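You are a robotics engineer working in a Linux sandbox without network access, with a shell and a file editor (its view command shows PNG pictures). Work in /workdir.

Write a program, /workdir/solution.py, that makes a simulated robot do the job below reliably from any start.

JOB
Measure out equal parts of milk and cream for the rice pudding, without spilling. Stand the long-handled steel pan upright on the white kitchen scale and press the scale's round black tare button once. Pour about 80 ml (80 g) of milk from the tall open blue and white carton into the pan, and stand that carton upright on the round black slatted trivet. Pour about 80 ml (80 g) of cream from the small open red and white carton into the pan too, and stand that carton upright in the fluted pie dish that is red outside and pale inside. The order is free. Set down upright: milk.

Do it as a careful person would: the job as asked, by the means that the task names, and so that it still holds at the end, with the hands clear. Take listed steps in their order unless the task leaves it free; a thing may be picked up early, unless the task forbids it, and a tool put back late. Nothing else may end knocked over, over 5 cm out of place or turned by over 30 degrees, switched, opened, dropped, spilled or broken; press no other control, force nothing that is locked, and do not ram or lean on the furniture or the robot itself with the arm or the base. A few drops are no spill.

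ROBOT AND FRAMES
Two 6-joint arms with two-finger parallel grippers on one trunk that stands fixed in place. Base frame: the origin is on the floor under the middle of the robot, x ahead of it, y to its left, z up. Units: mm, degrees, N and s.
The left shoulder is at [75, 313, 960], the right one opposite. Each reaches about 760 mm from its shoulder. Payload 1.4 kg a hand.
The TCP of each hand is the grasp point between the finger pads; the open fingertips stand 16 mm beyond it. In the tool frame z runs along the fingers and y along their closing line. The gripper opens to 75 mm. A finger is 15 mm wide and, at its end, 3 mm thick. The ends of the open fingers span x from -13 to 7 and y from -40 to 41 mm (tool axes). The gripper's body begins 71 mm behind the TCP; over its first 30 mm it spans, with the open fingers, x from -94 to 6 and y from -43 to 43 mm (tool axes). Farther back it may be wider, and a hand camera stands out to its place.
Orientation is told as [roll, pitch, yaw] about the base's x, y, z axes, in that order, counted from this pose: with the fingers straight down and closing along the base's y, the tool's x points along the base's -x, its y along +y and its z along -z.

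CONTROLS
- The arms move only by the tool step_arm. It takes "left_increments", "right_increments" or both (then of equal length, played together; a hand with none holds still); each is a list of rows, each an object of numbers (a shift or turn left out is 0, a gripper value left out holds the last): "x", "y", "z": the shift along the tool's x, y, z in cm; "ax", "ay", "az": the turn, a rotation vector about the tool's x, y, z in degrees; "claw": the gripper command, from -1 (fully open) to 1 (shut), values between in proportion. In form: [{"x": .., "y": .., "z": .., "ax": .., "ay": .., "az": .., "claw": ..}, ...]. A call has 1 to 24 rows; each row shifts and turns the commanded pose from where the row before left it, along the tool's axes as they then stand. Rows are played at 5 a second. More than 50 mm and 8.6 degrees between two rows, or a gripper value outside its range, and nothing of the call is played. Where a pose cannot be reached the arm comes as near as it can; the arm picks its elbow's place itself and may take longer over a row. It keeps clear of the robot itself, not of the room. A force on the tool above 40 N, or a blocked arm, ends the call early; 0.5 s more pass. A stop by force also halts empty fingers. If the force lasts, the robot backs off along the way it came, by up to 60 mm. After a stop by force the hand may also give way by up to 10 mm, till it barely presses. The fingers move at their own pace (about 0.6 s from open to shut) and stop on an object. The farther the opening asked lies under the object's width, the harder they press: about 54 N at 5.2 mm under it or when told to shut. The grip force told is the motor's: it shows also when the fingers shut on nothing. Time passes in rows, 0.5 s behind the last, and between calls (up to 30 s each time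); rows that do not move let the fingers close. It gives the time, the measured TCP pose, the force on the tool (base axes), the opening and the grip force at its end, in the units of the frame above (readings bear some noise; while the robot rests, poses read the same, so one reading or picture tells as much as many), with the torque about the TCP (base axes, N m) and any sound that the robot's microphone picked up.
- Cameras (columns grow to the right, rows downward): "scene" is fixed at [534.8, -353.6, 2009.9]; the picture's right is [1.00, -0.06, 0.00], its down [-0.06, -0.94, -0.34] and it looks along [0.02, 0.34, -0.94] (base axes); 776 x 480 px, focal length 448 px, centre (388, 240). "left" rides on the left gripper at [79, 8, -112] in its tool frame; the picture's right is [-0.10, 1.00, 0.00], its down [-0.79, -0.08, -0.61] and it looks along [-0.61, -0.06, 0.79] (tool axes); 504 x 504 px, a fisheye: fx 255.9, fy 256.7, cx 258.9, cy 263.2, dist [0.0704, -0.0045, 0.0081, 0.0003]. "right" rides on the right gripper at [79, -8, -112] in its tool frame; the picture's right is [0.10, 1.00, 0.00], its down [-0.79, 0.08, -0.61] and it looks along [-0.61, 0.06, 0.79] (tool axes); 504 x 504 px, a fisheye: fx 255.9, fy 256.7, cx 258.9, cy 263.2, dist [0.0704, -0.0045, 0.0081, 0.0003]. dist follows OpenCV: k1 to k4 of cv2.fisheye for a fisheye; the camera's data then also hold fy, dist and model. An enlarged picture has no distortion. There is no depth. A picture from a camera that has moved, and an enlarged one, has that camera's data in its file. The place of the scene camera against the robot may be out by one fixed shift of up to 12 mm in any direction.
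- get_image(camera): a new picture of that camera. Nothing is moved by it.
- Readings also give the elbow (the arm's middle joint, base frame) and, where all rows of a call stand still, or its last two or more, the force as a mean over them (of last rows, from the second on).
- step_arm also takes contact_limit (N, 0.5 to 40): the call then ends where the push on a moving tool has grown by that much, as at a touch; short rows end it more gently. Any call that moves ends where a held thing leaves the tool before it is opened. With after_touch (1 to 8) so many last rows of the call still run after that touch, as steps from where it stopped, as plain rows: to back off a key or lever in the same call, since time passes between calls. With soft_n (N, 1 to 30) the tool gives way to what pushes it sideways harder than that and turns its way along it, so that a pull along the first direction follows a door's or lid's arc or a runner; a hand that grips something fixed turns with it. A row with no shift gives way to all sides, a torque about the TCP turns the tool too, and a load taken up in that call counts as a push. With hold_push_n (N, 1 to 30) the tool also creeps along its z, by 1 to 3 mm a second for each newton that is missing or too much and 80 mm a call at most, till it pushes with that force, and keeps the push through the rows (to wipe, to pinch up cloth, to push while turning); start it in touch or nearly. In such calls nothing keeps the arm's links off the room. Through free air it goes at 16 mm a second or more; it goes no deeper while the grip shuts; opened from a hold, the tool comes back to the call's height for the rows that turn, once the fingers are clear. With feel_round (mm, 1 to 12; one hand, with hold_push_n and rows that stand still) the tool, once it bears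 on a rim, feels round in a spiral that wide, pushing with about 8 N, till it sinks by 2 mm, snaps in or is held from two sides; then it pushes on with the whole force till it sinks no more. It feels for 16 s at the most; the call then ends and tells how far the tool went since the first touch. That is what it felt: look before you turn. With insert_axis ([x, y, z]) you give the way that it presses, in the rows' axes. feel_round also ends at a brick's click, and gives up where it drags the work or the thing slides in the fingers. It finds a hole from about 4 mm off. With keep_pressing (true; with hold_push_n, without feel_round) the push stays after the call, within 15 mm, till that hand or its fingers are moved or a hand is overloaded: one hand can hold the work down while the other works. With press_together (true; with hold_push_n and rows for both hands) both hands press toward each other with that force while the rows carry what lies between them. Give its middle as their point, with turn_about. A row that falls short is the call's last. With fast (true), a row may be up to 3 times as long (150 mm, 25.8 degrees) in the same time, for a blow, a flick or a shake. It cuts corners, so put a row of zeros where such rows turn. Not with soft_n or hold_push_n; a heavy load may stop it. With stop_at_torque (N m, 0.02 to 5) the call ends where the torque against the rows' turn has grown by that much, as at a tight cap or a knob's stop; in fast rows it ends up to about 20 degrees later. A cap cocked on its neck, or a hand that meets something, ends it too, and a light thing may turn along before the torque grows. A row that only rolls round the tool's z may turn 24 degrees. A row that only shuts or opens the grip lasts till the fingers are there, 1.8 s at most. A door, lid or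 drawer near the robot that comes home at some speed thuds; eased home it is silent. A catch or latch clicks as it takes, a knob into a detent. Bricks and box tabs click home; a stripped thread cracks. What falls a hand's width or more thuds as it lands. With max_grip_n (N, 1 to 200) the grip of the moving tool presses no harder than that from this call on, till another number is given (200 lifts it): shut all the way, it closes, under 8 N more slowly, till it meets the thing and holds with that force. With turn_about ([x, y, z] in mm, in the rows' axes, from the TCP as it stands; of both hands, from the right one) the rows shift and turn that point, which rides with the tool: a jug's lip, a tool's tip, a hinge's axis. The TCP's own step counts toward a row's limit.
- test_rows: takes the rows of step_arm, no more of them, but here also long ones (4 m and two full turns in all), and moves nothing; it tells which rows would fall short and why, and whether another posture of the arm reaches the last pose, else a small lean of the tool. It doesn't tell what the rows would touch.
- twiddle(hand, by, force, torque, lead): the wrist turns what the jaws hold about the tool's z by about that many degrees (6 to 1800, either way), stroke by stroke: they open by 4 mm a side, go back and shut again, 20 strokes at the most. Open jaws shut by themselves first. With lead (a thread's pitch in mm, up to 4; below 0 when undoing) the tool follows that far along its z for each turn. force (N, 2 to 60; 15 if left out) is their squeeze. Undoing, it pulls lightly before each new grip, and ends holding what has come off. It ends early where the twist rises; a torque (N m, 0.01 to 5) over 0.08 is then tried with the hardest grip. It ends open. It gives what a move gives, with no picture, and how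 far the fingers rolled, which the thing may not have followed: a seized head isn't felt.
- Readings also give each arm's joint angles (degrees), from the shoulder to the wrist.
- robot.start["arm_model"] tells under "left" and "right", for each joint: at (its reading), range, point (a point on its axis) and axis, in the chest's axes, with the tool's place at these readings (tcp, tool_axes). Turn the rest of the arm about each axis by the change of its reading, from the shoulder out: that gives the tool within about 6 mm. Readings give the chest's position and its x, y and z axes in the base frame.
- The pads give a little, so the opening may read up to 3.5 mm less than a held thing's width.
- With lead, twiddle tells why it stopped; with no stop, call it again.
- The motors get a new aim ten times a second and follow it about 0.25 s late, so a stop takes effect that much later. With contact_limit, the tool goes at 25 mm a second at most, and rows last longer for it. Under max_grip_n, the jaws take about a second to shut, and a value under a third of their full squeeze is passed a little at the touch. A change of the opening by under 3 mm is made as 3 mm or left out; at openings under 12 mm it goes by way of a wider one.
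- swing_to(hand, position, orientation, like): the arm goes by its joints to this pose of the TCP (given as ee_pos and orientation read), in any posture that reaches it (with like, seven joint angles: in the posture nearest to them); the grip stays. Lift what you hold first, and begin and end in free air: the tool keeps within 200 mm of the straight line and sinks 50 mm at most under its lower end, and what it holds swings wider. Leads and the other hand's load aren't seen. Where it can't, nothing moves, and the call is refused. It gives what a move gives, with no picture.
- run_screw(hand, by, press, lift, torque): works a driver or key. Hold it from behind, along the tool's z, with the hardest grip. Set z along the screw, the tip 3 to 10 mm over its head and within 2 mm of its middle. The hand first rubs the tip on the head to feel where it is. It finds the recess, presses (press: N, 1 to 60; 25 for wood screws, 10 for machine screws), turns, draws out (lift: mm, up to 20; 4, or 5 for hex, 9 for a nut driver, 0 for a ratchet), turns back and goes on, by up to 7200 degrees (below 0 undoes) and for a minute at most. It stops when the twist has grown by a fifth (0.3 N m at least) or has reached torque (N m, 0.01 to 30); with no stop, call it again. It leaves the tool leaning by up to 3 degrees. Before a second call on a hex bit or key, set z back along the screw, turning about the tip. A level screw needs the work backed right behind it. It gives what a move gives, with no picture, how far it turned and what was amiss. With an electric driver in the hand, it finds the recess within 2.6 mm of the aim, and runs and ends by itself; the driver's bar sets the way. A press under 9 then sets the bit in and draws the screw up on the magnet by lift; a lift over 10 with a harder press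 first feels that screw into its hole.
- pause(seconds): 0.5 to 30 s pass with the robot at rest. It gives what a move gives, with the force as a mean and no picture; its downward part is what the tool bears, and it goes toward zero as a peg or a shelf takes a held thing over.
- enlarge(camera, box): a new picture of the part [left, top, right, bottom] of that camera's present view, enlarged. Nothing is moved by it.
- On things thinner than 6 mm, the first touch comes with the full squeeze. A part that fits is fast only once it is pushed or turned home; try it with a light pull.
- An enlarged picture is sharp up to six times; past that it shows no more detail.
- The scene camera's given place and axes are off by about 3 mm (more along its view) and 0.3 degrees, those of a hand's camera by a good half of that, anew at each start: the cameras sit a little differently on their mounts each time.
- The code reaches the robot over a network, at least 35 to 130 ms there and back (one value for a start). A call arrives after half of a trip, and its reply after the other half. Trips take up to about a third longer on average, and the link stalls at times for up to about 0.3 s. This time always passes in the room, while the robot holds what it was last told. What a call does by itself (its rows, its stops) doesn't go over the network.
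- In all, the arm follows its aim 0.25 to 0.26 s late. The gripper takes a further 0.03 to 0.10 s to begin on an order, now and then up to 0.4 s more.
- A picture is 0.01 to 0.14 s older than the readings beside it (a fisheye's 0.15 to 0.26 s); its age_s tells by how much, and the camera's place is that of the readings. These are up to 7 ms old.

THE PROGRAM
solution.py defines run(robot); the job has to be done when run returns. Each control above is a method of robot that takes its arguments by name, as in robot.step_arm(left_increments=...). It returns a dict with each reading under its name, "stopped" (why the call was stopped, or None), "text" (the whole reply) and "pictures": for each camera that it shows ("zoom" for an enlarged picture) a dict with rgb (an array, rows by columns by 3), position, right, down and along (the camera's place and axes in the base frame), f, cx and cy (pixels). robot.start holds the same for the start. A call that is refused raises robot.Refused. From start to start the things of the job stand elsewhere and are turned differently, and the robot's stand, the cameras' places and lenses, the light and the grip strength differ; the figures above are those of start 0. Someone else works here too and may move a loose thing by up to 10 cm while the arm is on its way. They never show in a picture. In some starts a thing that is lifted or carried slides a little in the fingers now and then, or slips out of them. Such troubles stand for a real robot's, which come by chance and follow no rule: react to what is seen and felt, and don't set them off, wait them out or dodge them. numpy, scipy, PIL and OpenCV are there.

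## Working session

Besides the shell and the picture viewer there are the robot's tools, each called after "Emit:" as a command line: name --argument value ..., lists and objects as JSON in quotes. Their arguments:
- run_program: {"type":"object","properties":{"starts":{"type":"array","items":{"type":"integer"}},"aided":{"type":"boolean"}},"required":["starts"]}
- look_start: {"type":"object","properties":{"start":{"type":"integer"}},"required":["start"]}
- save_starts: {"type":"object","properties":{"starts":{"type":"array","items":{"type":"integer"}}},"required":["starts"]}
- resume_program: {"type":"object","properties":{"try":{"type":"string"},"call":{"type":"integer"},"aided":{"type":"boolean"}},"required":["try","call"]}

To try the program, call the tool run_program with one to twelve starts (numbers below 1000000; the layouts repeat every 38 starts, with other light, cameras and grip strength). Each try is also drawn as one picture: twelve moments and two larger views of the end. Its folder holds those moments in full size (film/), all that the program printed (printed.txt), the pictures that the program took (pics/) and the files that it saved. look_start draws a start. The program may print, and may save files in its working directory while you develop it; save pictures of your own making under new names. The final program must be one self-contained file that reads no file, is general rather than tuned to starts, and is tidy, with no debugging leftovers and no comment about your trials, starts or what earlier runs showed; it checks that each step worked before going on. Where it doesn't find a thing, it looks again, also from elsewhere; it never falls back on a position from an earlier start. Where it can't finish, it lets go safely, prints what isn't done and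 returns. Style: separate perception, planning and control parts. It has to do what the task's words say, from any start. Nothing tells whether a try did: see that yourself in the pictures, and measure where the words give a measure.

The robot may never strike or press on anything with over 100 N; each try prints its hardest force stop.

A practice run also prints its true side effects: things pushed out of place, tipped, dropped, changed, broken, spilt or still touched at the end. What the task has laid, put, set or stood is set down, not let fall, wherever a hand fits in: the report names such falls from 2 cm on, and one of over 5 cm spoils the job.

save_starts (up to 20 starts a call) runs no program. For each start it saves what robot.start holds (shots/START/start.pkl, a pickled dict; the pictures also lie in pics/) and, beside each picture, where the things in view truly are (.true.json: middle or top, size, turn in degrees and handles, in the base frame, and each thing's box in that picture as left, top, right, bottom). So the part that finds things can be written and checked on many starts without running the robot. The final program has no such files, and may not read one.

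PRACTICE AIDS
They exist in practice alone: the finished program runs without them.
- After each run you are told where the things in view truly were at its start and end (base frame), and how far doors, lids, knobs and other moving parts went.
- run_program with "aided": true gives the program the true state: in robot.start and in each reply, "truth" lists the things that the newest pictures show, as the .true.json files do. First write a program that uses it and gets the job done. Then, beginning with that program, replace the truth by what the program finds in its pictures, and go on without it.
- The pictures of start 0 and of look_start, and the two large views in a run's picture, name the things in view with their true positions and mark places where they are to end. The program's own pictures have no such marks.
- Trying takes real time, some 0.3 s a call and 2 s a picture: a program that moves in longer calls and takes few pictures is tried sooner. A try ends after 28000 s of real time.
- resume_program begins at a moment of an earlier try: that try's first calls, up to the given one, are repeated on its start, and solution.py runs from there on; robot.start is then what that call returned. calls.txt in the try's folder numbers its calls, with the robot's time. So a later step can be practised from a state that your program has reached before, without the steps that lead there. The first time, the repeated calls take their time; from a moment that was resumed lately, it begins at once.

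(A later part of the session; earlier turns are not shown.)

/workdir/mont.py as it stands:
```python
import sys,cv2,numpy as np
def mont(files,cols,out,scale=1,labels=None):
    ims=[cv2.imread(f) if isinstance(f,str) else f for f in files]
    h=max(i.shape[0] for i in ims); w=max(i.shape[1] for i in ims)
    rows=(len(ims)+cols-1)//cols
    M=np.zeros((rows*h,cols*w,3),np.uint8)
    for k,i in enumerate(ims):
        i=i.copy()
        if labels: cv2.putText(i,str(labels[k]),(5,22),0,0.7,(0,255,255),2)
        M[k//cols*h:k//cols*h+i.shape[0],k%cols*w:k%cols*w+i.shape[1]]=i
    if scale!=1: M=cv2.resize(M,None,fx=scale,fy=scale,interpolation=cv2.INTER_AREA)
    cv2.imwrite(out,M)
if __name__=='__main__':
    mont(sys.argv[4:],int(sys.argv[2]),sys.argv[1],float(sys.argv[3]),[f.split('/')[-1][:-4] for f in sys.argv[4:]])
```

View /workdir/v/m0.png

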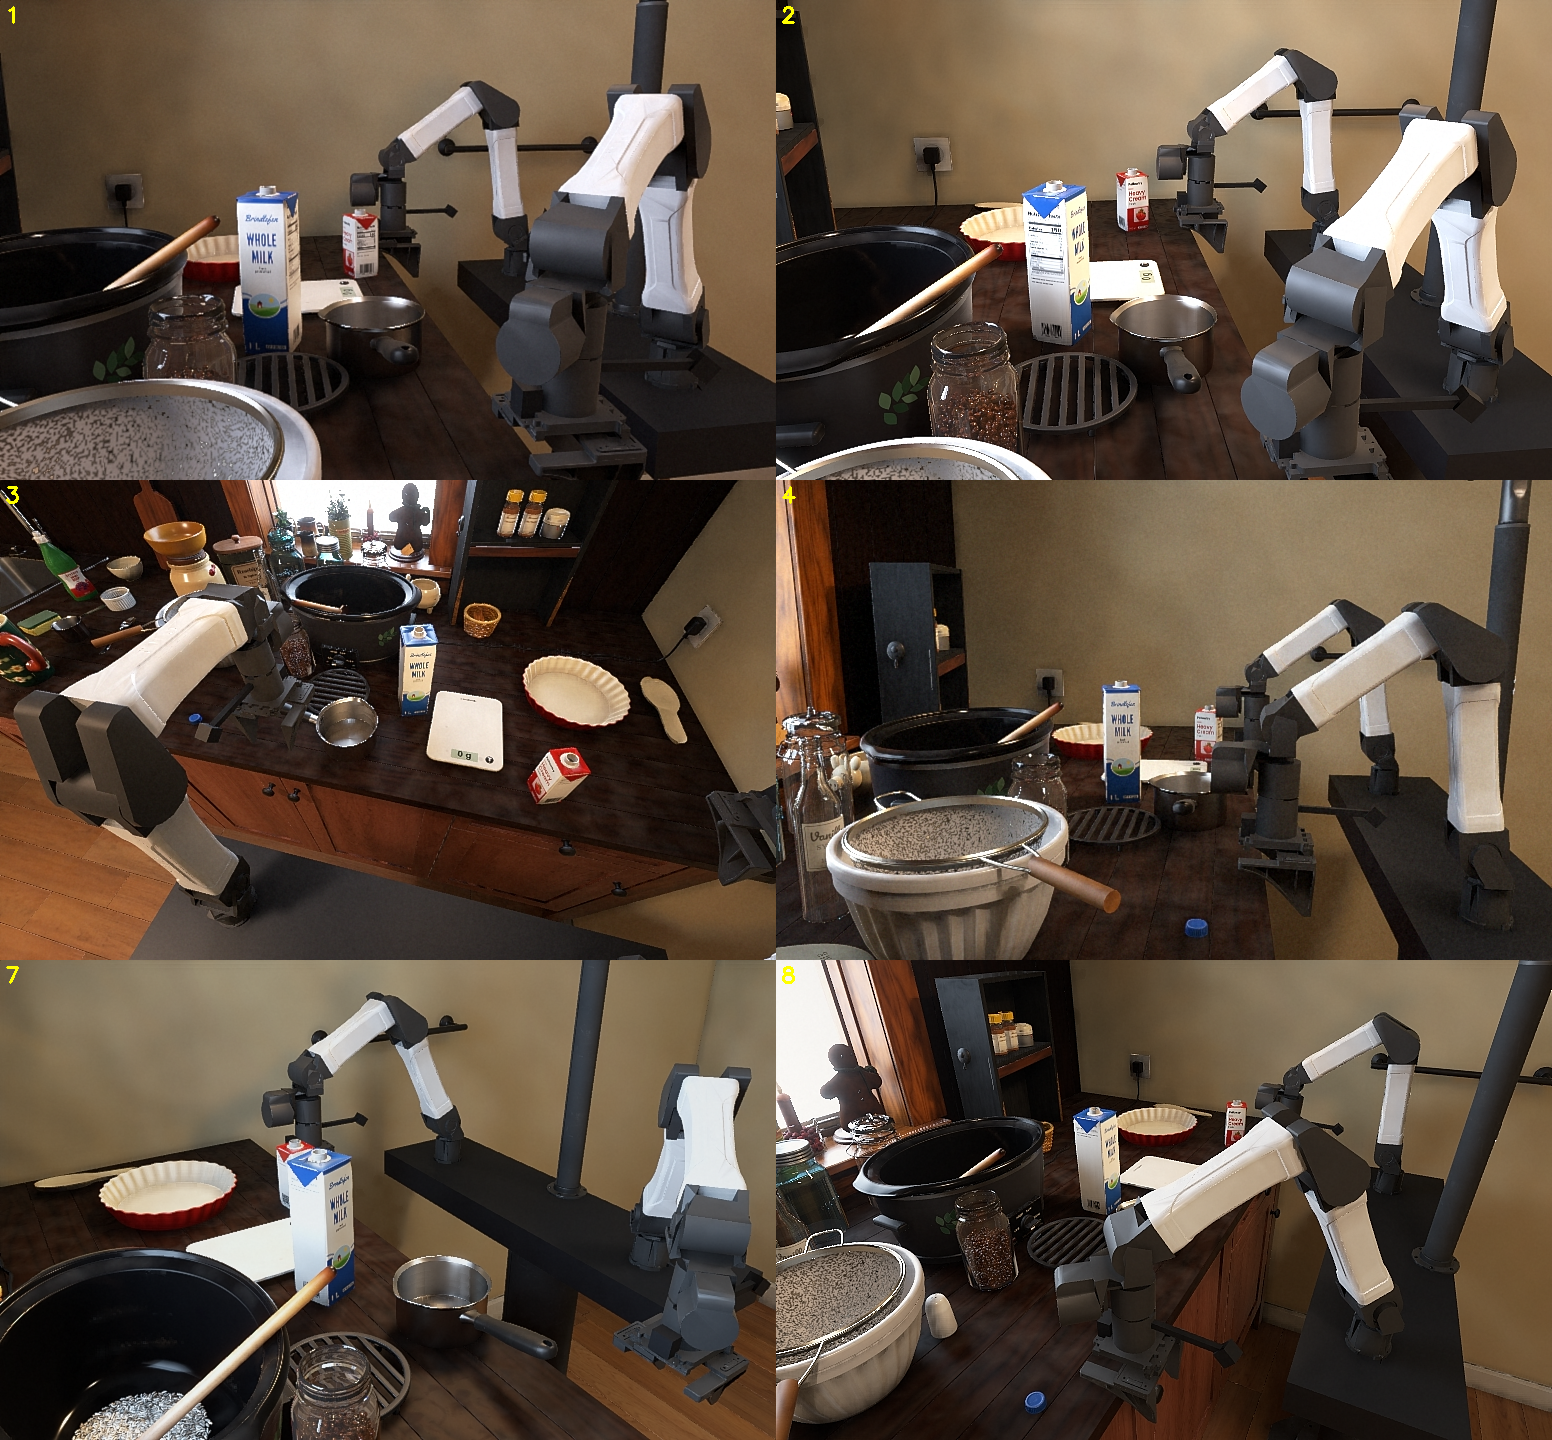

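View /workdir/v/m1.png

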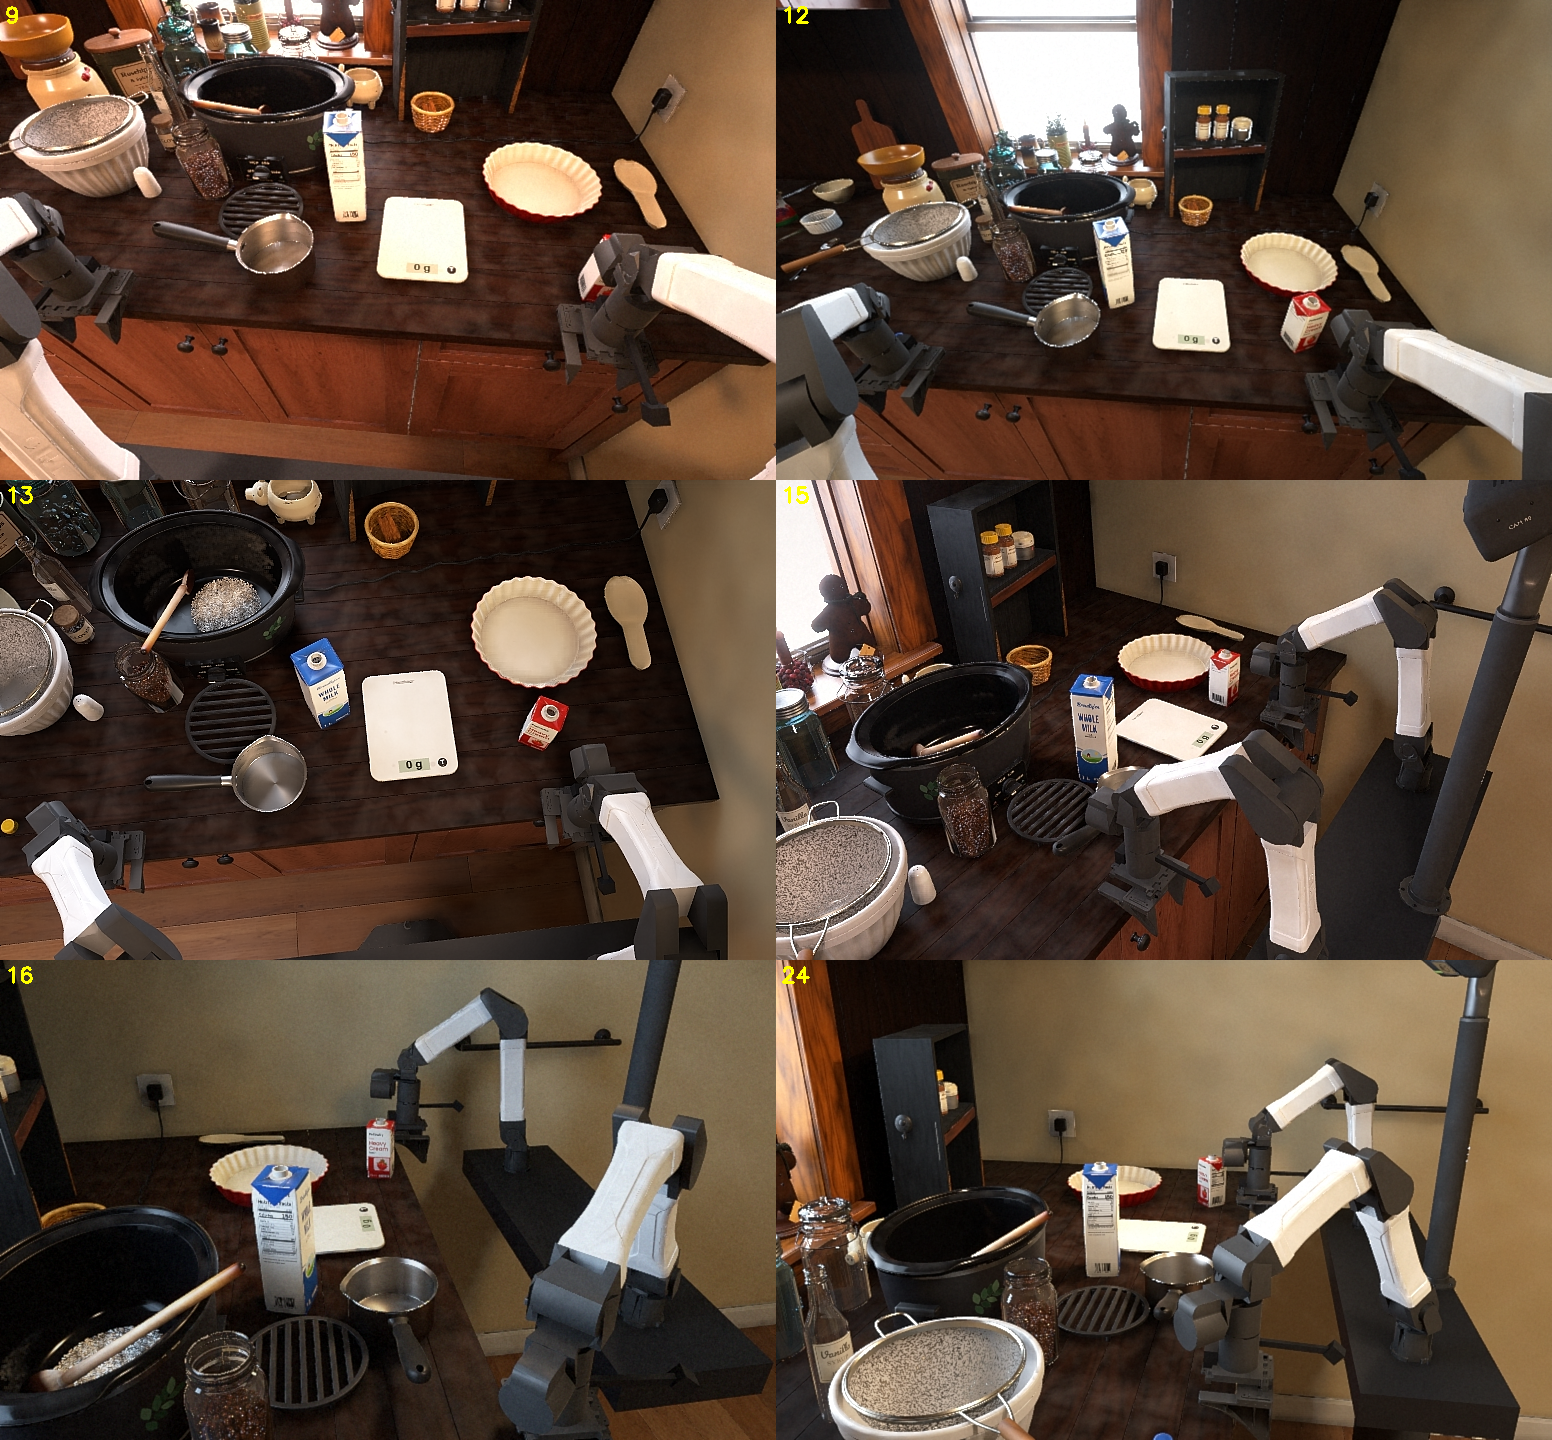

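View /workdir/v/m2.png

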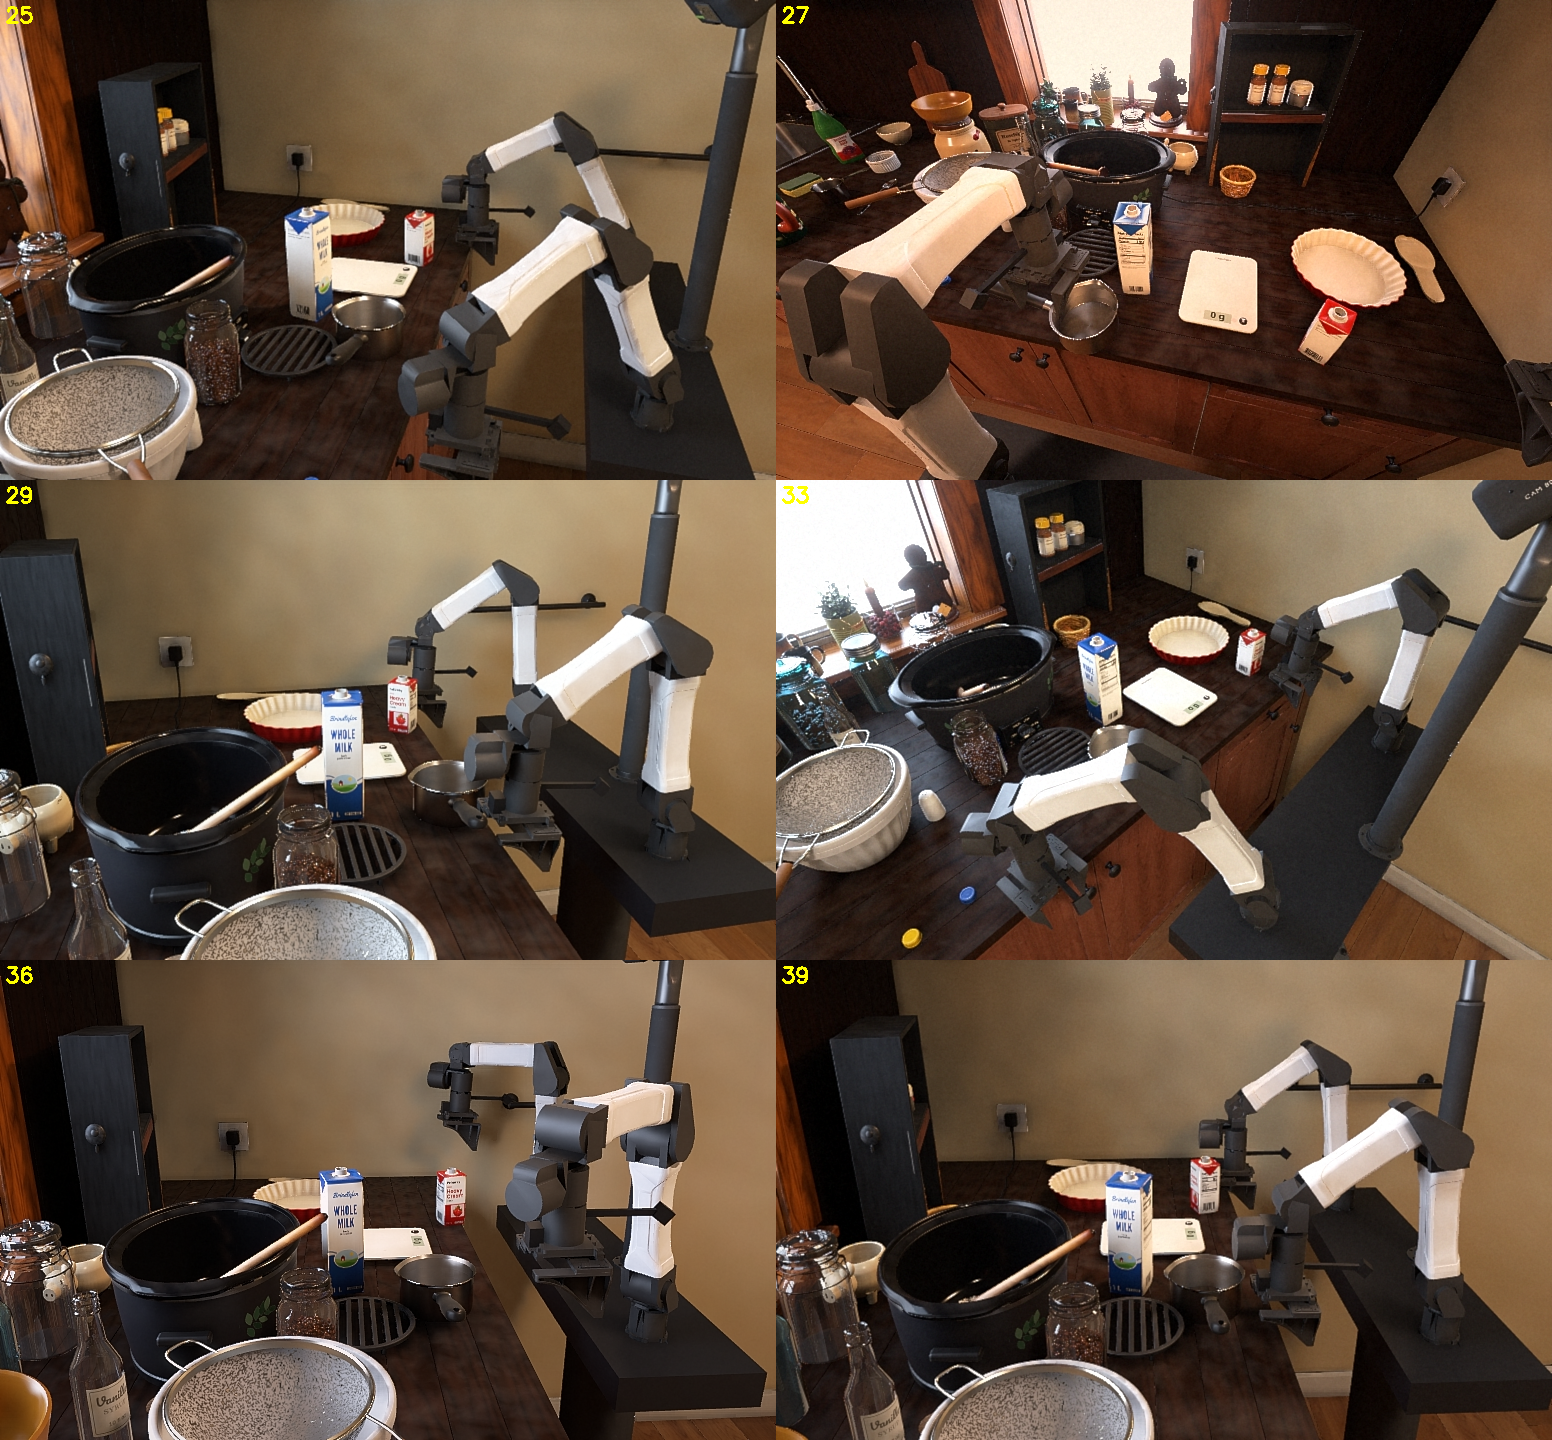

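```bash
cd /workdir; cat > k0.py <<'E'
import pickle,numpy as np
from scipy.spatial.transform import Rotation as Ro
np.set_printoptions(precision=2,suppress=True,linewidth=200)
def fk(m,q):
    R=np.eye(3);t=np.zeros(3);out=[]
    for i in range(7):
        a=np.array(m['axis'][i]);p=np.array(m['point'][i])
        out.append((R@p+t,R@a))
        if i==2: continue
        r=Ro.from_rotvec(a/np.linalg.norm(a)*np.radians(q[i]-m['at'][i])).as_matrix()
        t=t+R@(p-r@p);R=R@r
    return R@np.array(m['tcp'])+t,R@np.array(m['tool_axes']).T,out
for s in [0,3,7,16,25,36]:
    d=pickle.load(open(f'shots/{s}/start.pkl','rb'))
    for h in ['left','right']:
        m=d['arm_model'][h]
        p,R,o=fk(m,[0,0,0,90,0,90,0])
        print(s,h,p,R.T.ravel(),d['chest position'])
        if s in(0,25):
            for x in o: print('    ',x[0],x[1])
    for c in ['left','right']:
        P=d['pictures'][c]; Rt=Ro.from_euler('xyz',d[c+'_orientation'],degrees=True).as_matrix()@np.diag([-1,1,-1])
        print('  cam',c,Rt.T@(P['position']-d[c+'_ee_pos']),np.round(Rt.T@P['along'],3).tolist(),np.round(Rt.T@P['right'],3).tolist(),P['f'],P['fy'],P['cx'],P['cy'],P['dist'].tolist())
E
python3 k0.py
```

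```text
0 left [565.34 300.   279.99] [-0.  0. -1.  0.  1. -0.  1. -0. -0.] [0.0, 0.1, 959.9]
     [ 60.  300.  -40.9] [ 0.  0. -1.]
     [ 80.04 299.98   0.  ] [0. 1. 0.]
     [ 80.04 299.98   0.  ] [0. 0. 0.]
     [ 80.02 300.03 264.  ] [0. 1. 0.]
     [325.02 300.   324.05] [0. 1. 0.]
     [399.08 299.96 363.54] [-0.  0.  1.]
     [434.33 300.03 324.  ] [-1.  0.  0.]
0 right [ 565.3  -299.99  280.06] [ 0. -0. -1.  0.  1. -0.  1. -0.  0.] [0.0, 0.1, 959.9]
     [  60.  -300.   -40.9] [0. 0. 1.]
     [  80. -300.    0.] [-0.  1.  0.]
     [  80. -300.    0.] [0. 0. 0.]
     [  80.03 -299.9   264.05] [-0.  1. -0.]
     [ 324.99 -299.98  324.05] [-0.  1. -0.]
     [ 398.97 -299.97  363.61] [ 0.  0. -1.]
     [ 434.29 -299.94  324.05] [ 1. -0.  0.]
  cam left [  78.88    8.64 -112.67] [-0.609, -0.058, 0.791] [-0.097, 0.995, -0.001] 255.9 256.7 258.9 263.2 [0.0704, -0.0045, 0.0081, 0.0003]
  cam right [  78.91   -8.61 -110.86] [-0.609, 0.062, 0.791] [0.099, 0.995, -0.002] 255.9 256.7 258.9 263.2 [0.0704, -0.0045, 0.0081, 0.0003]
3 left [565.31 300.02 279.99] [-0.  0. -1. -0.  1.  0.  1.  0. -0.] [-0.0, -0.3, 960.1]
3 right [ 565.33 -299.92  279.99] [ 0.  0. -1. -0.  1.  0.  1.  0.  0.] [-0.0, -0.3, 960.1]
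  cam left [  79.42    6.88 -112.41] [-0.609, -0.06, 0.791] [-0.097, 0.995, 0.0] 255.9 256.7 258.9 263.2 [0.0704, -0.0045, 0.0081, 0.0003]
  cam right [  78.47   -7.27 -110.93] [-0.609, 0.06, 0.791] [0.098, 0.995, 0.0] 255.9 256.7 258.9 263.2 [0.0704, -0.0045, 0.0081, 0.0003]
7 left [565.33 300.05 279.94] [-0.  0. -1. -0.  1.  0.  1.  0. -0.] [0.1, -0.0, 960.0]
7 right [ 565.35 -300.03  279.95] [-0.  0. -1.  0.  1.  0.  1. -0. -0.] [0.1, -0.0, 960.0]
  cam left [  78.58    8.25 -112.71] [-0.609, -0.059, 0.791] [-0.098, 0.995, -0.001] 255.9 256.7 258.9 263.2 [0.0704, -0.0045, 0.0081, 0.0003]
  cam right [  79.45   -7.92 -110.85] [-0.609, 0.061, 0.791] [0.098, 0.995, -0.002] 255.9 256.7 258.9 263.2 [0.0704, -0.0045, 0.0081, 0.0003]
16 left [565.3  300.08 280.01] [-0.  0. -1. -0.  1.  0.  1.  0. -0.] [0.1, -0.0, 959.9]
16 right [ 565.32 -299.92  280.01] [-0.  0. -1. -0.  1.  0.  1.  0.  0.] [0.1, -0.0, 959.9]
  cam left [  78.28    6.95 -112.56] [-0.608, -0.06, 0.791] [-0.098, 0.995, 0.001] 255.9 256.7 258.9 263.2 [0.0704, -0.0045, 0.0081, 0.0003]
  cam right [  79.35   -6.55 -110.59] [-0.609, 0.058, 0.791] [0.096, 0.995, 0.001] 255.9 256.7 258.9 263.2 [0.0704, -0.0045, 0.0081, 0.0003]
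25 left [565.32 300.   279.96] [-0.  0. -1. -0.  1.  0.  1.  0. -0.] [0.0, -0.1, 960.0]
     [ 60.  300.  -40.9] [ 0.  0. -1.]
     [ 80.   299.99   0.  ] [0. 1. 0.]
     [ 80.   299.99   0.  ] [0. 0. 0.]
     [ 79.99 299.99 264.01] [0. 1. 0.]
     [324.98 300.01 324.02] [0. 1. 0.]
     [398.98 300.02 363.51] [ 0. -0.  1.]
     [434.28 300.   323.97] [-1. -0.  0.]
25 right [ 565.24 -299.97  279.98] [ 0.  0. -1.  0.  1.  0.  1. -0.  0.] [0.0, -0.1, 960.0]
     [  60.  -300.   -40.9] [0. 0. 1.]
     [  80. -300.    0.] [-0.  1.  0.]
     [  80. -300.    0.] [0. 0. 0.]
     [  79.94 -299.98  263.99] [-0.  1.  0.]
     [ 324.98 -300.01  323.99] [-0.  1.  0.]
     [ 398.91 -300.    363.54] [-0. -0. -1.]
     [ 434.28 -299.96  324.02] [ 1. -0.  0.]
  cam left [  79.6     7.46 -112.48] [-0.609, -0.059, 0.791] [-0.098, 0.995, -0.001] 255.9 256.7 258.9 263.2 [0.0704, -0.0045, 0.0081, 0.0003]
  cam right [  77.92   -8.13 -110.43] [-0.61, 0.061, 0.79] [0.098, 0.995, -0.001] 255.9 256.7 258.9 263.2 [0.0704, -0.0045, 0.0081, 0.0003]
36 left [565.34 299.95 279.89] [-0. -0. -1.  0.  1. -0.  1.  0. -0.] [0.2, 0.0, 959.9]
36 right [ 565.34 -299.92  280.02] [-0.  0. -1. -0.  1.  0.  1.  0. -0.] [0.2, 0.0, 959.9]
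  cam left [  80.18    7.82 -112.65] [-0.609, -0.061, 0.791] [-0.099, 0.995, -0.0] 255.9 256.7 258.9 263.2 [0.0704, -0.0045, 0.0081, 0.0003]
  cam right [  78.37   -8.45 -110.61] [-0.609, 0.059, 0.791] [0.097, 0.995, -0.0] 255.9 256.7 258.9 263.2 [0.0704, -0.0045, 0.0081, 0.0003]
```

```bash
cd /workdir
mkdir -p dev; cat > dev/kin.py <<'E'
import numpy as np
from scipy.spatial.transform import Rotation as Rot
UP=np.array([0,0,1.])
def rx(a): return Rot.from_euler('x',a,degrees=True).as_matrix()
def ry(a): return Rot.from_euler('y',a,degrees=True).as_matrix()
def rz(a): return Rot.from_euler('z',a,degrees=True).as_matrix()
T0=np.array([[0,0,1.],[0,1,0],[-1,0,0]])
LO=np.array([-148,-88,2,-88,2,-118.]);HI=np.array([173,118,175,88,178,118.])
def rpy(o): return Rot.from_euler('xyz',o,degrees=True).as_matrix()@np.diag([-1.,1,-1])
def to_rpy(R): return Rot.from_matrix(R@np.diag([-1.,1,-1])).as_euler('xyz',degrees=True)
def tool(yaw,down,roll=0): return rz(yaw)@ry(down)@rx(roll)@T0
def base(h): return np.array([60,300 if h=='left' else -300,960.])
def fk(h,q,all=False):
    s=-1 if h=='left' else 1
    A=rz(s*q[0]);S=base(h)+A@[20,0,0];E=S+A@ry(q[1])@[0,0,264];a3=q[1]+q[2]-90
    P=E+A@ry(a3)@[245,0,60];B=A@ry(a3+q[3]);W=P+B@[74,0,0]
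    R=B@rz(-s*(q[4]-90))@rx(s*q[5])@T0
    p=W+R@[44,0,166.3]
    return (p,R,S,E,P,W) if all else (p,R)
def ik(h,p,R):
    s=-1 if h=='left' else 1
    W=p-R@[44,0,166.3]-base(h)
    q1=np.degrees(np.arctan2(W[1],W[0]));M=rz(-q1)@R@T0.T
    a4,b5,b6=Rot.from_matrix(M).as_euler('YZX',degrees=True)
    r=np.hypot(W[0],W[1])-20-74*np.cos(np.radians(a4));z=W[2]+74*np.sin(np.radians(a4))
    L1,L2=264,np.hypot(245,60);d=np.hypot(r,z)
    c=(d*d-L1*L1-L2*L2)/(2*L1*L2)
    if abs(c)>1: return None
    e=np.degrees(np.arccos(c));q3=e+np.degrees(np.arctan2(60,245))
    q2=np.degrees(np.arctan2(r,z)-np.arctan2(L2*np.sin(np.radians(e)),L1+L2*c))
    q4=(a4-(q2+q3-90)+180)%360-180
    return np.array([s*q1,q2,q3,q4,90-s*b5,s*b6])
def ok(q,m=0): return q is not None and (q>=LO+m).all() and (q<=HI-m).all()
if __name__=='__main__':
    import pickle
    np.set_printoptions(precision=2,suppress=True,linewidth=200)
    for s in [0,3,7,36]:
        d=pickle.load(open(f'shots/{s}/start.pkl','rb'))
        for h in ['left','right']:
            q=np.delete(d[h+'_joint angles'],2);p,R=fk(h,q)
            print(p-d[h+'_ee_pos'],to_rpy(R)-d[h+'_orientation'],ik(h,p,R)-q,q)
    for x,z,dn in [(300,1150,90),(300,1150,70),(300,1250,70),(350,1250,60),(400,1200,70),(250,1200,75)]:
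        print(x,z,dn,ik('right',np.array([x,-300,z]),tool(0,dn)))
E
python3 dev/kin.py
```

```text
[0.21 0.24 0.3 ] [ 0.01 -0.01 -0.  ] [-0.  0.  0. -0.  0. -0.] [-39.4  27.6  91.6  59.8  90.1 -39. ]
[-0.06 -0.11 -0.3 ] [-0.   0.1 -0. ] [-0.  0.  0. -0.  0. -0.] [ -0.3   8.  118.3  53.5  90.4  -0.2]
[-0.27  0.38 -0.1 ] [0. 0. 0.] [-0.  0. -0.  0.  0. -0.] [-0.3  4.7 87.4 87.5 90.4 -0.3]
[-0.18 -0.18  0.  ] [-0.04 -0.03 -0.  ] [-0.  0. -0.  0.  0. -0.] [-36.2   1.3  90.8  87.5  90.5 -35.9]
[0.17 0.05 0.09] [ 0.08  0.02 -0.1 ] [-0.  0.  0. -0.  0. -0.] [-41.3  27.4  91.7  60.4  90.6 -41.2]
[-0.33  0.3  -0.04] [ 0.   0.1 -0. ] [ 0. -0. -0.  0.  0.  0.] [ 0.1 26.8 93.3 60.  90.4 -0.3]
[ 0.03 -0.15  0.03] [-0.01  0.03  0.  ] [ 0. -0. -0.  0.  0.  0.] [-39.7   6.2  86.2  87.4  90.6 -39.6]
[-0.4  -0.02 -0.01] [ 0.02  0.05 -0.  ] [-0. -0.  0. -0.  0. -0.] [-36.1   1.4  90.8  87.7  90.4 -35.9]
300 1150 90 [  0.    19.74  37.9  122.36  90.     0.  ]
300 1150 70 [ 0.   -2.14 64.43 97.71 90.    0.  ]
300 1250 70 None
350 1250 60 None
400 1200 70 None
250 1200 75 [  0.     6.28  36.26 122.46  90.     0.  ]
```

```bash
cd /workdir; cat > dev/mot.py <<'E'
from kin import *
import pickle,time
class Arm:
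    def __init__(s,robot,h,log):
        s.r=robot;s.h=h;s.log=log;s.last=robot.start
        s.p,s.R=s.meas();s.claw=-1
    def meas(s): return np.array(s.last[s.h+'_ee_pos']),rpy(s.last[s.h+'_orientation'])
    def rows(s,poses):
        out=[]
        for p,R in poses:
            d=s.R.T@(p-s.p)/10;a=Rot.from_matrix(s.R.T@R).as_rotvec(degrees=True)
            out.append(dict(x=d[0],y=d[1],z=d[2],ax=a[0],ay=a[1],az=a[2],claw=s.claw));s.p,s.R=np.array(p,float),R
        return [{k:float(v) for k,v in r.items()} for r in out]
    def play(s,poses,**k):
        for i in range(0,len(poses),24):
            t=time.time()
            s.last=s.r.step_arm(**{s.h+'_increments':s.rows(poses[i:i+24])},**k);s.log.append(s.last)
            p,R=s.meas()
            print(s.h,'t',s.last['time'],'real %.1f'%(time.time()-t),'p',p,'err',(p-s.p).round(1),Rot.from_matrix(R@s.R.T).as_rotvec(degrees=True).round(1),'F',s.last[s.h+'_wrist_force'],s.last[s.h+'_ft_torque'],'gap',s.last[s.h+'_finger_gap'],s.last[s.h+'_grasp_force'],s.last['stopped'],list(s.last.get('pictures',{})))
            if s.last['stopped']: break
        return s.last
    def line(s,p,R,mm=30,deg=6):
        p=np.array(p,float);v=Rot.from_matrix(s.R.T@R).as_rotvec()
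        n=int(max(np.linalg.norm(p-s.p)/mm,np.degrees(np.linalg.norm(v))/deg))+1
        return [(s.p+(p-s.p)*t,s.R@Rot.from_rotvec(v*t).as_matrix()) for t in np.arange(1,n+1)/n]
    def go(s,p,R,mm=30,deg=6,**k): return s.play(s.line(p,R,mm,deg),**k)
    def hold(s,n=1,**k): return s.play([(s.p,s.R)]*n,**k)
E
cat > solution.py <<'E'
import sys; sys.path.insert(0,'/workdir/dev')
from mot import *
def run(robot):
    log=[]
    print(robot.start.keys(),robot.start.get('truth'))
    L=Arm(robot,'left',log);R=Arm(robot,'right',log)
    R.hold();R.hold();R.hold()
    print(R.last['text'])
    for A in (L,R):
        A.go(A.p+[-20,0,130],A.R)
    L.go([330,300,1150],tool(0,55));R.go([330,-300,1150],tool(0,55))
    L.hold(3);R.hold(3)
    for c in ['left','right','scene']:
        t=time.time();r=robot.get_image(camera=c);log.append(r);print(r['text'],time.time()-t)
    for c,b in [('left',[100,20,400,320]),('right',[100,20,400,320]),('scene',[340,220,460,310]),('scene',[390,130,450,230]),('scene',[365,395,415,445])]:
        t=time.time();r=robot.enlarge(camera=c,box=b);log.append(r);print(r['text'],time.time()-t,{k:(v if k!='rgb' else v.shape) for k,v in r['pictures']['zoom'].items()})
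    pickle.dump(log,open('log.pkl','wb'))
E
```

```text
(no output)
```

Emit:
run_program --starts '[0]' --aided true

```text
start 0: the program ran to its end; ended at 12 s after 17 calls; force stops 0; side effects: none; picture: runs/003_start0/film.png
truly, at the start (base frame, mm): milk pan middle [488.0, 326.0, 949.0], turned 90.0 degrees; kitchen scale pan top [588.0, -20.0, 918.0], turned -90.0 degrees; kitchen scale tare button middle [484.0, -75.0, 919.0], slid to -0.0 (shut 0.0, open 2.0); milk carton middle [633.0, 146.0, 1016.0], turned -35.0 degrees; trivet middle [616.0, 330.0, 909.0], turned -90.0 degrees; heavy cream carton middle [537.0, -383.0, 966.0], turned 95.0 degrees; pie dish middle [739.0, -264.0, 922.0], turned -93.0 degrees; lid middle [450.0, 650.0, 905.0], turned -90.0 degrees; lid middle [450.0, 750.0, 905.0], turned -90.0 degrees; dish cupboard drawer middle [596.0, -276.0, 779.0], slid to -0.0 (shut 0.0, open 465.0); salt shaker middle [666.0, 606.0, 935.0], turned -90.0 degrees; cinnamon sugar jar middle [694.0, 470.0, 981.0], turned -90.0 degrees; kitchen scale middle [570.0, -20.0, 909.0], turned -90.0 degrees; left pantry cupboard door middle [401.0, 648.0, 510.0], turned to 0.0 degrees (shut 0.0, open 108.0); slow cooker dial middle [703.0, 350.0, 943.0], turned to 0.0 degrees (shut 0.0, open 180.0); mixing bowl middle [711.0, 726.0, 974.0], turned -90.0 degrees
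truly, at the end (base frame, mm): milk pan middle [488.0, 326.0, 949.0], turned 90.0 degrees; kitchen scale pan top [588.0, -20.0, 918.0], turned -90.0 degrees; kitchen scale tare button middle [484.0, -75.0, 919.0], slid to -0.0 (shut 0.0, open 2.0); milk carton middle [633.0, 146.0, 1016.0], turned -35.0 degrees; trivet middle [616.0, 330.0, 909.0], turned -90.0 degrees; heavy cream carton middle [537.0, -383.0, 966.0], turned 95.0 degrees; pie dish middle [739.0, -264.0, 922.0], turned -93.0 degrees; slow cooker dial middle [703.0, 350.0, 943.0], turned to 0.0 degrees (shut 0.0, open 180.0); cinnamon sugar jar middle [694.0, 470.0, 981.0], turned -90.0 degrees; lid middle [450.0, 650.0, 905.0], turned -90.0 degrees; kitchen scale middle [570.0, -20.0, 909.0], turned -90.0 degrees
truly, parts that move: kitchen scale tare button slides from 0 (shut) to 2 (open) mm: -0 at the start, -0 to -0 on the way, -0 at the end; dish cupboard drawer slides from 0 (shut) to 465 (open) mm: -0 at the start, -0 to -0 on the way, -0 at the end; left pantry cupboard door turns from 0 (shut) to 108 (open) degrees: 0 at the start, 0 to 0 on the way, 0 at the end; slow cooker dial turns from 0 (shut) to 180 (open) degrees: 0 at the start, 0 to 0 on the way, 0 at the end
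008.8] err [14.1 12.8 -6.9] [ 2.7 -3.   0. ] F [-1.4, -2.2, -5.1] [0.44, -0.49, 0.01] gap 75.0 0.1 None []
right t 5.4 real 1.9 p [ 283.6 -302.5 1011.1] err [-3.   0.  -3.5] [0.  0.7 0. ] F [-0.4, -0.8, -2.0] [-0.02, -0.03, 0.06] gap 75.0 0.0 None []
left t 8.0 real 3.2 p [ 330.4  298.3 1145.3] err [ 0.4 -1.7 -4.7] [-0.1  1.  -0.1] F [2.9, 1.3, 3.2] [-0.04, 0.11, -0.09] gap 75.0 0.1 None []
right t 9.7 real 1.9 p [ 327.4 -299.7 1142.7] err [-2.6  0.3 -7.3] [0.1 1.1 0.1] F [-0.7, -2.2, -1.7] [0.06, 0.05, 0.04] gap 75.0 0.0 None []
left t 10.9 real 1.2 p [ 330.3  298.1 1145.5] err [ 0.3 -1.9 -4.5] [-0.1  1.  -0.1] F [1.0, 1.5, 0.9] [-0.04, 0.04, -0.04] gap 75.0 0.0 None []
right t 12.0 real 1.7 p [ 327.4 -299.7 1142.8] err [-2.6  0.3 -7.2] [0.1 1.1 0.1] F [0.2, -0.2, -1.2] [0.02, 0.01, 0.0] gap 75.0 0.1 None []
taken 2.0465779304504395
taken 1.3234782218933105
taken 0.8893723487854004
1.12 times; it has an f, cx and cy of its own 1.2980153560638428 {'position': array([ 201.9,  306.7, 1194.7]), 'right': array([0.0815, 0.9952, 0.0542]), 'down': array([ 0.3092, -0.077 ,  0.9479]), 'along': array([ 0.9475, -0.0605, -0.314 ]), 'f': 286.1, 'cx': 270.8, 'cy': 422.7, 'age_s': 0.201, 'rgb': (504, 504, 3)}
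1.12 times; it has an f, cx and cy of its own 1.0659074783325195 {'position': array([ 199. , -308.1, 1190.8]), 'right': array([-0.0823,  0.9953, -0.0525]), 'down': array([0.3115, 0.0757, 0.9473]), 'along': array([ 0.9467,  0.0617, -0.3162]), 'f': 286.1, 'cx': 270.8, 'cy': 422.7, 'age_s': 0.249, 'rgb': (504, 504, 3)}
5.33 times; it has an f, cx and cy of its own 0.7114830017089844 {'position': array([ 534.8, -353.6, 2009.9]), 'right': array([ 0.9982, -0.0605,  0.    ]), 'down': array([-0.0568, -0.9379, -0.3421]), 'along': array([ 0.0207,  0.3415, -0.9397]), 'f': 2387.8, 'cx': 324.0, 'cy': 106.7, 'age_s': 0.104, 'rgb': (480, 776, 3)}
4.80 times; it has an f, cx and cy of its own 0.9399363994598389 {'position': array([ 534.8, -353.6, 2009.9]), 'right': array([ 0.9982, -0.0605,  0.    ]), 'down': array([-0.0568, -0.9379, -0.3421]), 'along': array([ 0.0207,  0.3415, -0.9397]), 'f': 2149.0, 'cx': 234.4, 'cy': 528.0, 'age_s': 0.131, 'rgb': (480, 776, 3)}
9.60 times; it has an f, cx and cy of its own 0.7340424060821533 {'position': array([ 534.8, -353.6, 2009.9]), 'right': array([ 0.9982, -0.0605,  0.    ]), 'down': array([-0.0568, -0.9379, -0.3421]), 'along': array([ 0.0207,  0.3415, -0.9397]), 'f': 4298.0, 'cx': 368.8, 'cy': -1488.0, 'age_s': 0.114, 'rgb': (480, 776, 3)}
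```

```bash
cd /workdir; ls -R runs/003_start0 | head -60; cut -c1-400 runs/003_start0/printed.txt | head -30; cat runs/003_start0/calls.txt | cut -c1-200 | head -20
```

```text
runs/003_start0:
calls.txt
film
film.png
log.pkl
pics
printed.txt
solution.py

runs/003_start0/film:
00_0s.png
01_0s.png
02_5s.png
03_5s.png
04_5s.png
05_11s.png
06_11s.png
07_12s.png
08_12s.png
09_12s.png
10_12s.png
11_12s.png

runs/003_start0/pics:
000_left.json
000_left.png
000_right.json
000_right.png
000_scene.json
000_scene.png
012_left.json
012_left.png
013_right.json
013_right.png
014_scene.json
014_scene.png
015_zoom.json
015_zoom.png
016_zoom.json
016_zoom.png
017_zoom.json
017_zoom.png
018_zoom.json
018_zoom.png
019_zoom.json
019_zoom.png
dict_keys(['stopped', 'text', 'time', 'left_ee_pos', 'left_orientation', 'left_wrist_force', 'left_ft_torque', 'left_finger_gap', 'left_grasp_force', 'left_joint angles', 'left_elbow', 'right_ee_pos', 'right_orientation', 'right_wrist_force', 'right_ft_torque', 'right_finger_gap', 'right_grasp_force', 'right_joint angles', 'right_elbow', 'chest position', 'chest axes', 'truth', 'pictures', 'arm_mo
right t 0.8 real 1.1 p [ 306.7 -302.7  884.6] err [ 0.1 -0.2  0. ] [0. 0. 0.] F [0.7, -0.1, 0.3] [-0.02, -0.02, -0.01] gap 75.0 0.1 None []
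right t 1.5 real 1.0 p [ 306.6 -302.7  884.6] err [ 0.  -0.2  0. ] [0. 0. 0.] F [0.2, -0.2, -0.3] [0.0, 0.0, -0.02] gap 75.0 0.1 None []
right t 2.3 real 1.0 p [ 306.6 -302.7  884.6] err [ 0.  -0.2  0. ] [0. 0. 0.] F [0.1, 0.5, 0.4] [-0.01, -0.01, 0.0] gap 75.0 0.0 None []
time: 2.3
left_ee_pos: [316.8, 546.9, 885.8]
left_orientation: [0.7, -0.7, 0.3]
left_wrist_force: [0.2, -0.8, 0.0]
left_mean force: [-0.32, -0.13, -0.18]
left_ft_torque: [-0.01, -0.06, 0.01]
left_finger_gap: 75.0
left_grasp_force: 0.1
left_joint angles: [-39.4, 27.6, 0.0, 91.6, 59.8, 90.1, -39.0]
left_elbow: [170.0, 389.9, 1194.0]
right_ee_pos: [306.6, -302.7, 884.6]
right_orientation: [-0.4, -0.3, -0.1]
right_wrist_force: [0.1, 0.5, 0.4]
right_mean force: [0.26, 0.0, -0.1]
right_ft_torque: [-0.01, -0.01, 0.0]
right_finger_gap: 75.0
right_grasp_force: 0.0
right_joint angles: [-0.3, 8.0, 0.0, 118.3, 53.5, 90.4, -0.2]
right_elbow: [117.1, -300.0, 1221.0]
right joints allow a turn about the tool's z of: [120.0, -120.0]
chest position: [0.0, 0.1, 959.9]
chest axes: [[1.0, 0.0, 0.0], [0.0, 1.0, 0.0], [0.0, 0.0, 1.0]]
left t 3.8 real 1.7 p [ 310.8  559.8 1008.8] err [14.1 12.8 -6.9] [ 2.7 -3.   0. ] F [-1.4, -2.2, -5.1] [0.44, -0.49, 0.01] gap 75.0 0.1 None []
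right t 5.4 real 1.9 p [ 283.6 -302.5 1011.1] err [-3.   0.  -3.5] [0.  0.7 0. ] F [-0.4, -0.8, -2.0] [-0.02, -0.03, 0.06] gap 75.0 0.0 None []
left t 8.0 real 3.2 p [ 330.4  298.3 1145.3] err [ 0.4 -1.7 -4.7] [-0.1  1.  -0.1] F [2.9, 1.3, 3.2] [-0.04, 0.11, -0.09] gap 75.0 0.1 None []
right t 9.7 real 1.9 p [ 327.4 -299.7 1142.7] err [-2.6  0.3 -7.3] [0.1 1.1 0.1] F [-0.7, -2.2, -1.7] [0.06, 0.05, 0.04] gap 75.0 0.0 None []
1 0.8 s step_arm
2 1.5 s step_arm
3 2.3 s step_arm
4 3.8 s step_arm
5 5.4 s step_arm
6 8.0 s step_arm
7 9.7 s step_arm
8 10.9 s step_arm
9 12.0 s step_arm
10 12.1 s get_image
11 12.1 s get_image
12 12.2 s get_image
13 12.2 s enlarge
14 12.3 s enlarge
15 12.4 s enlarge
16 12.4 s enlarge
17 12.5 s enlarge
```

```bash
cd /workdir; p=runs/003_start0/pics; python3 mont.py v/a.png 3 1 $p/012_left.png $p/013_right.png $p/015_zoom.png $p/017_zoom.png $p/018_zoom.png $p/019_zoom.png
```

```text
(no output)
```

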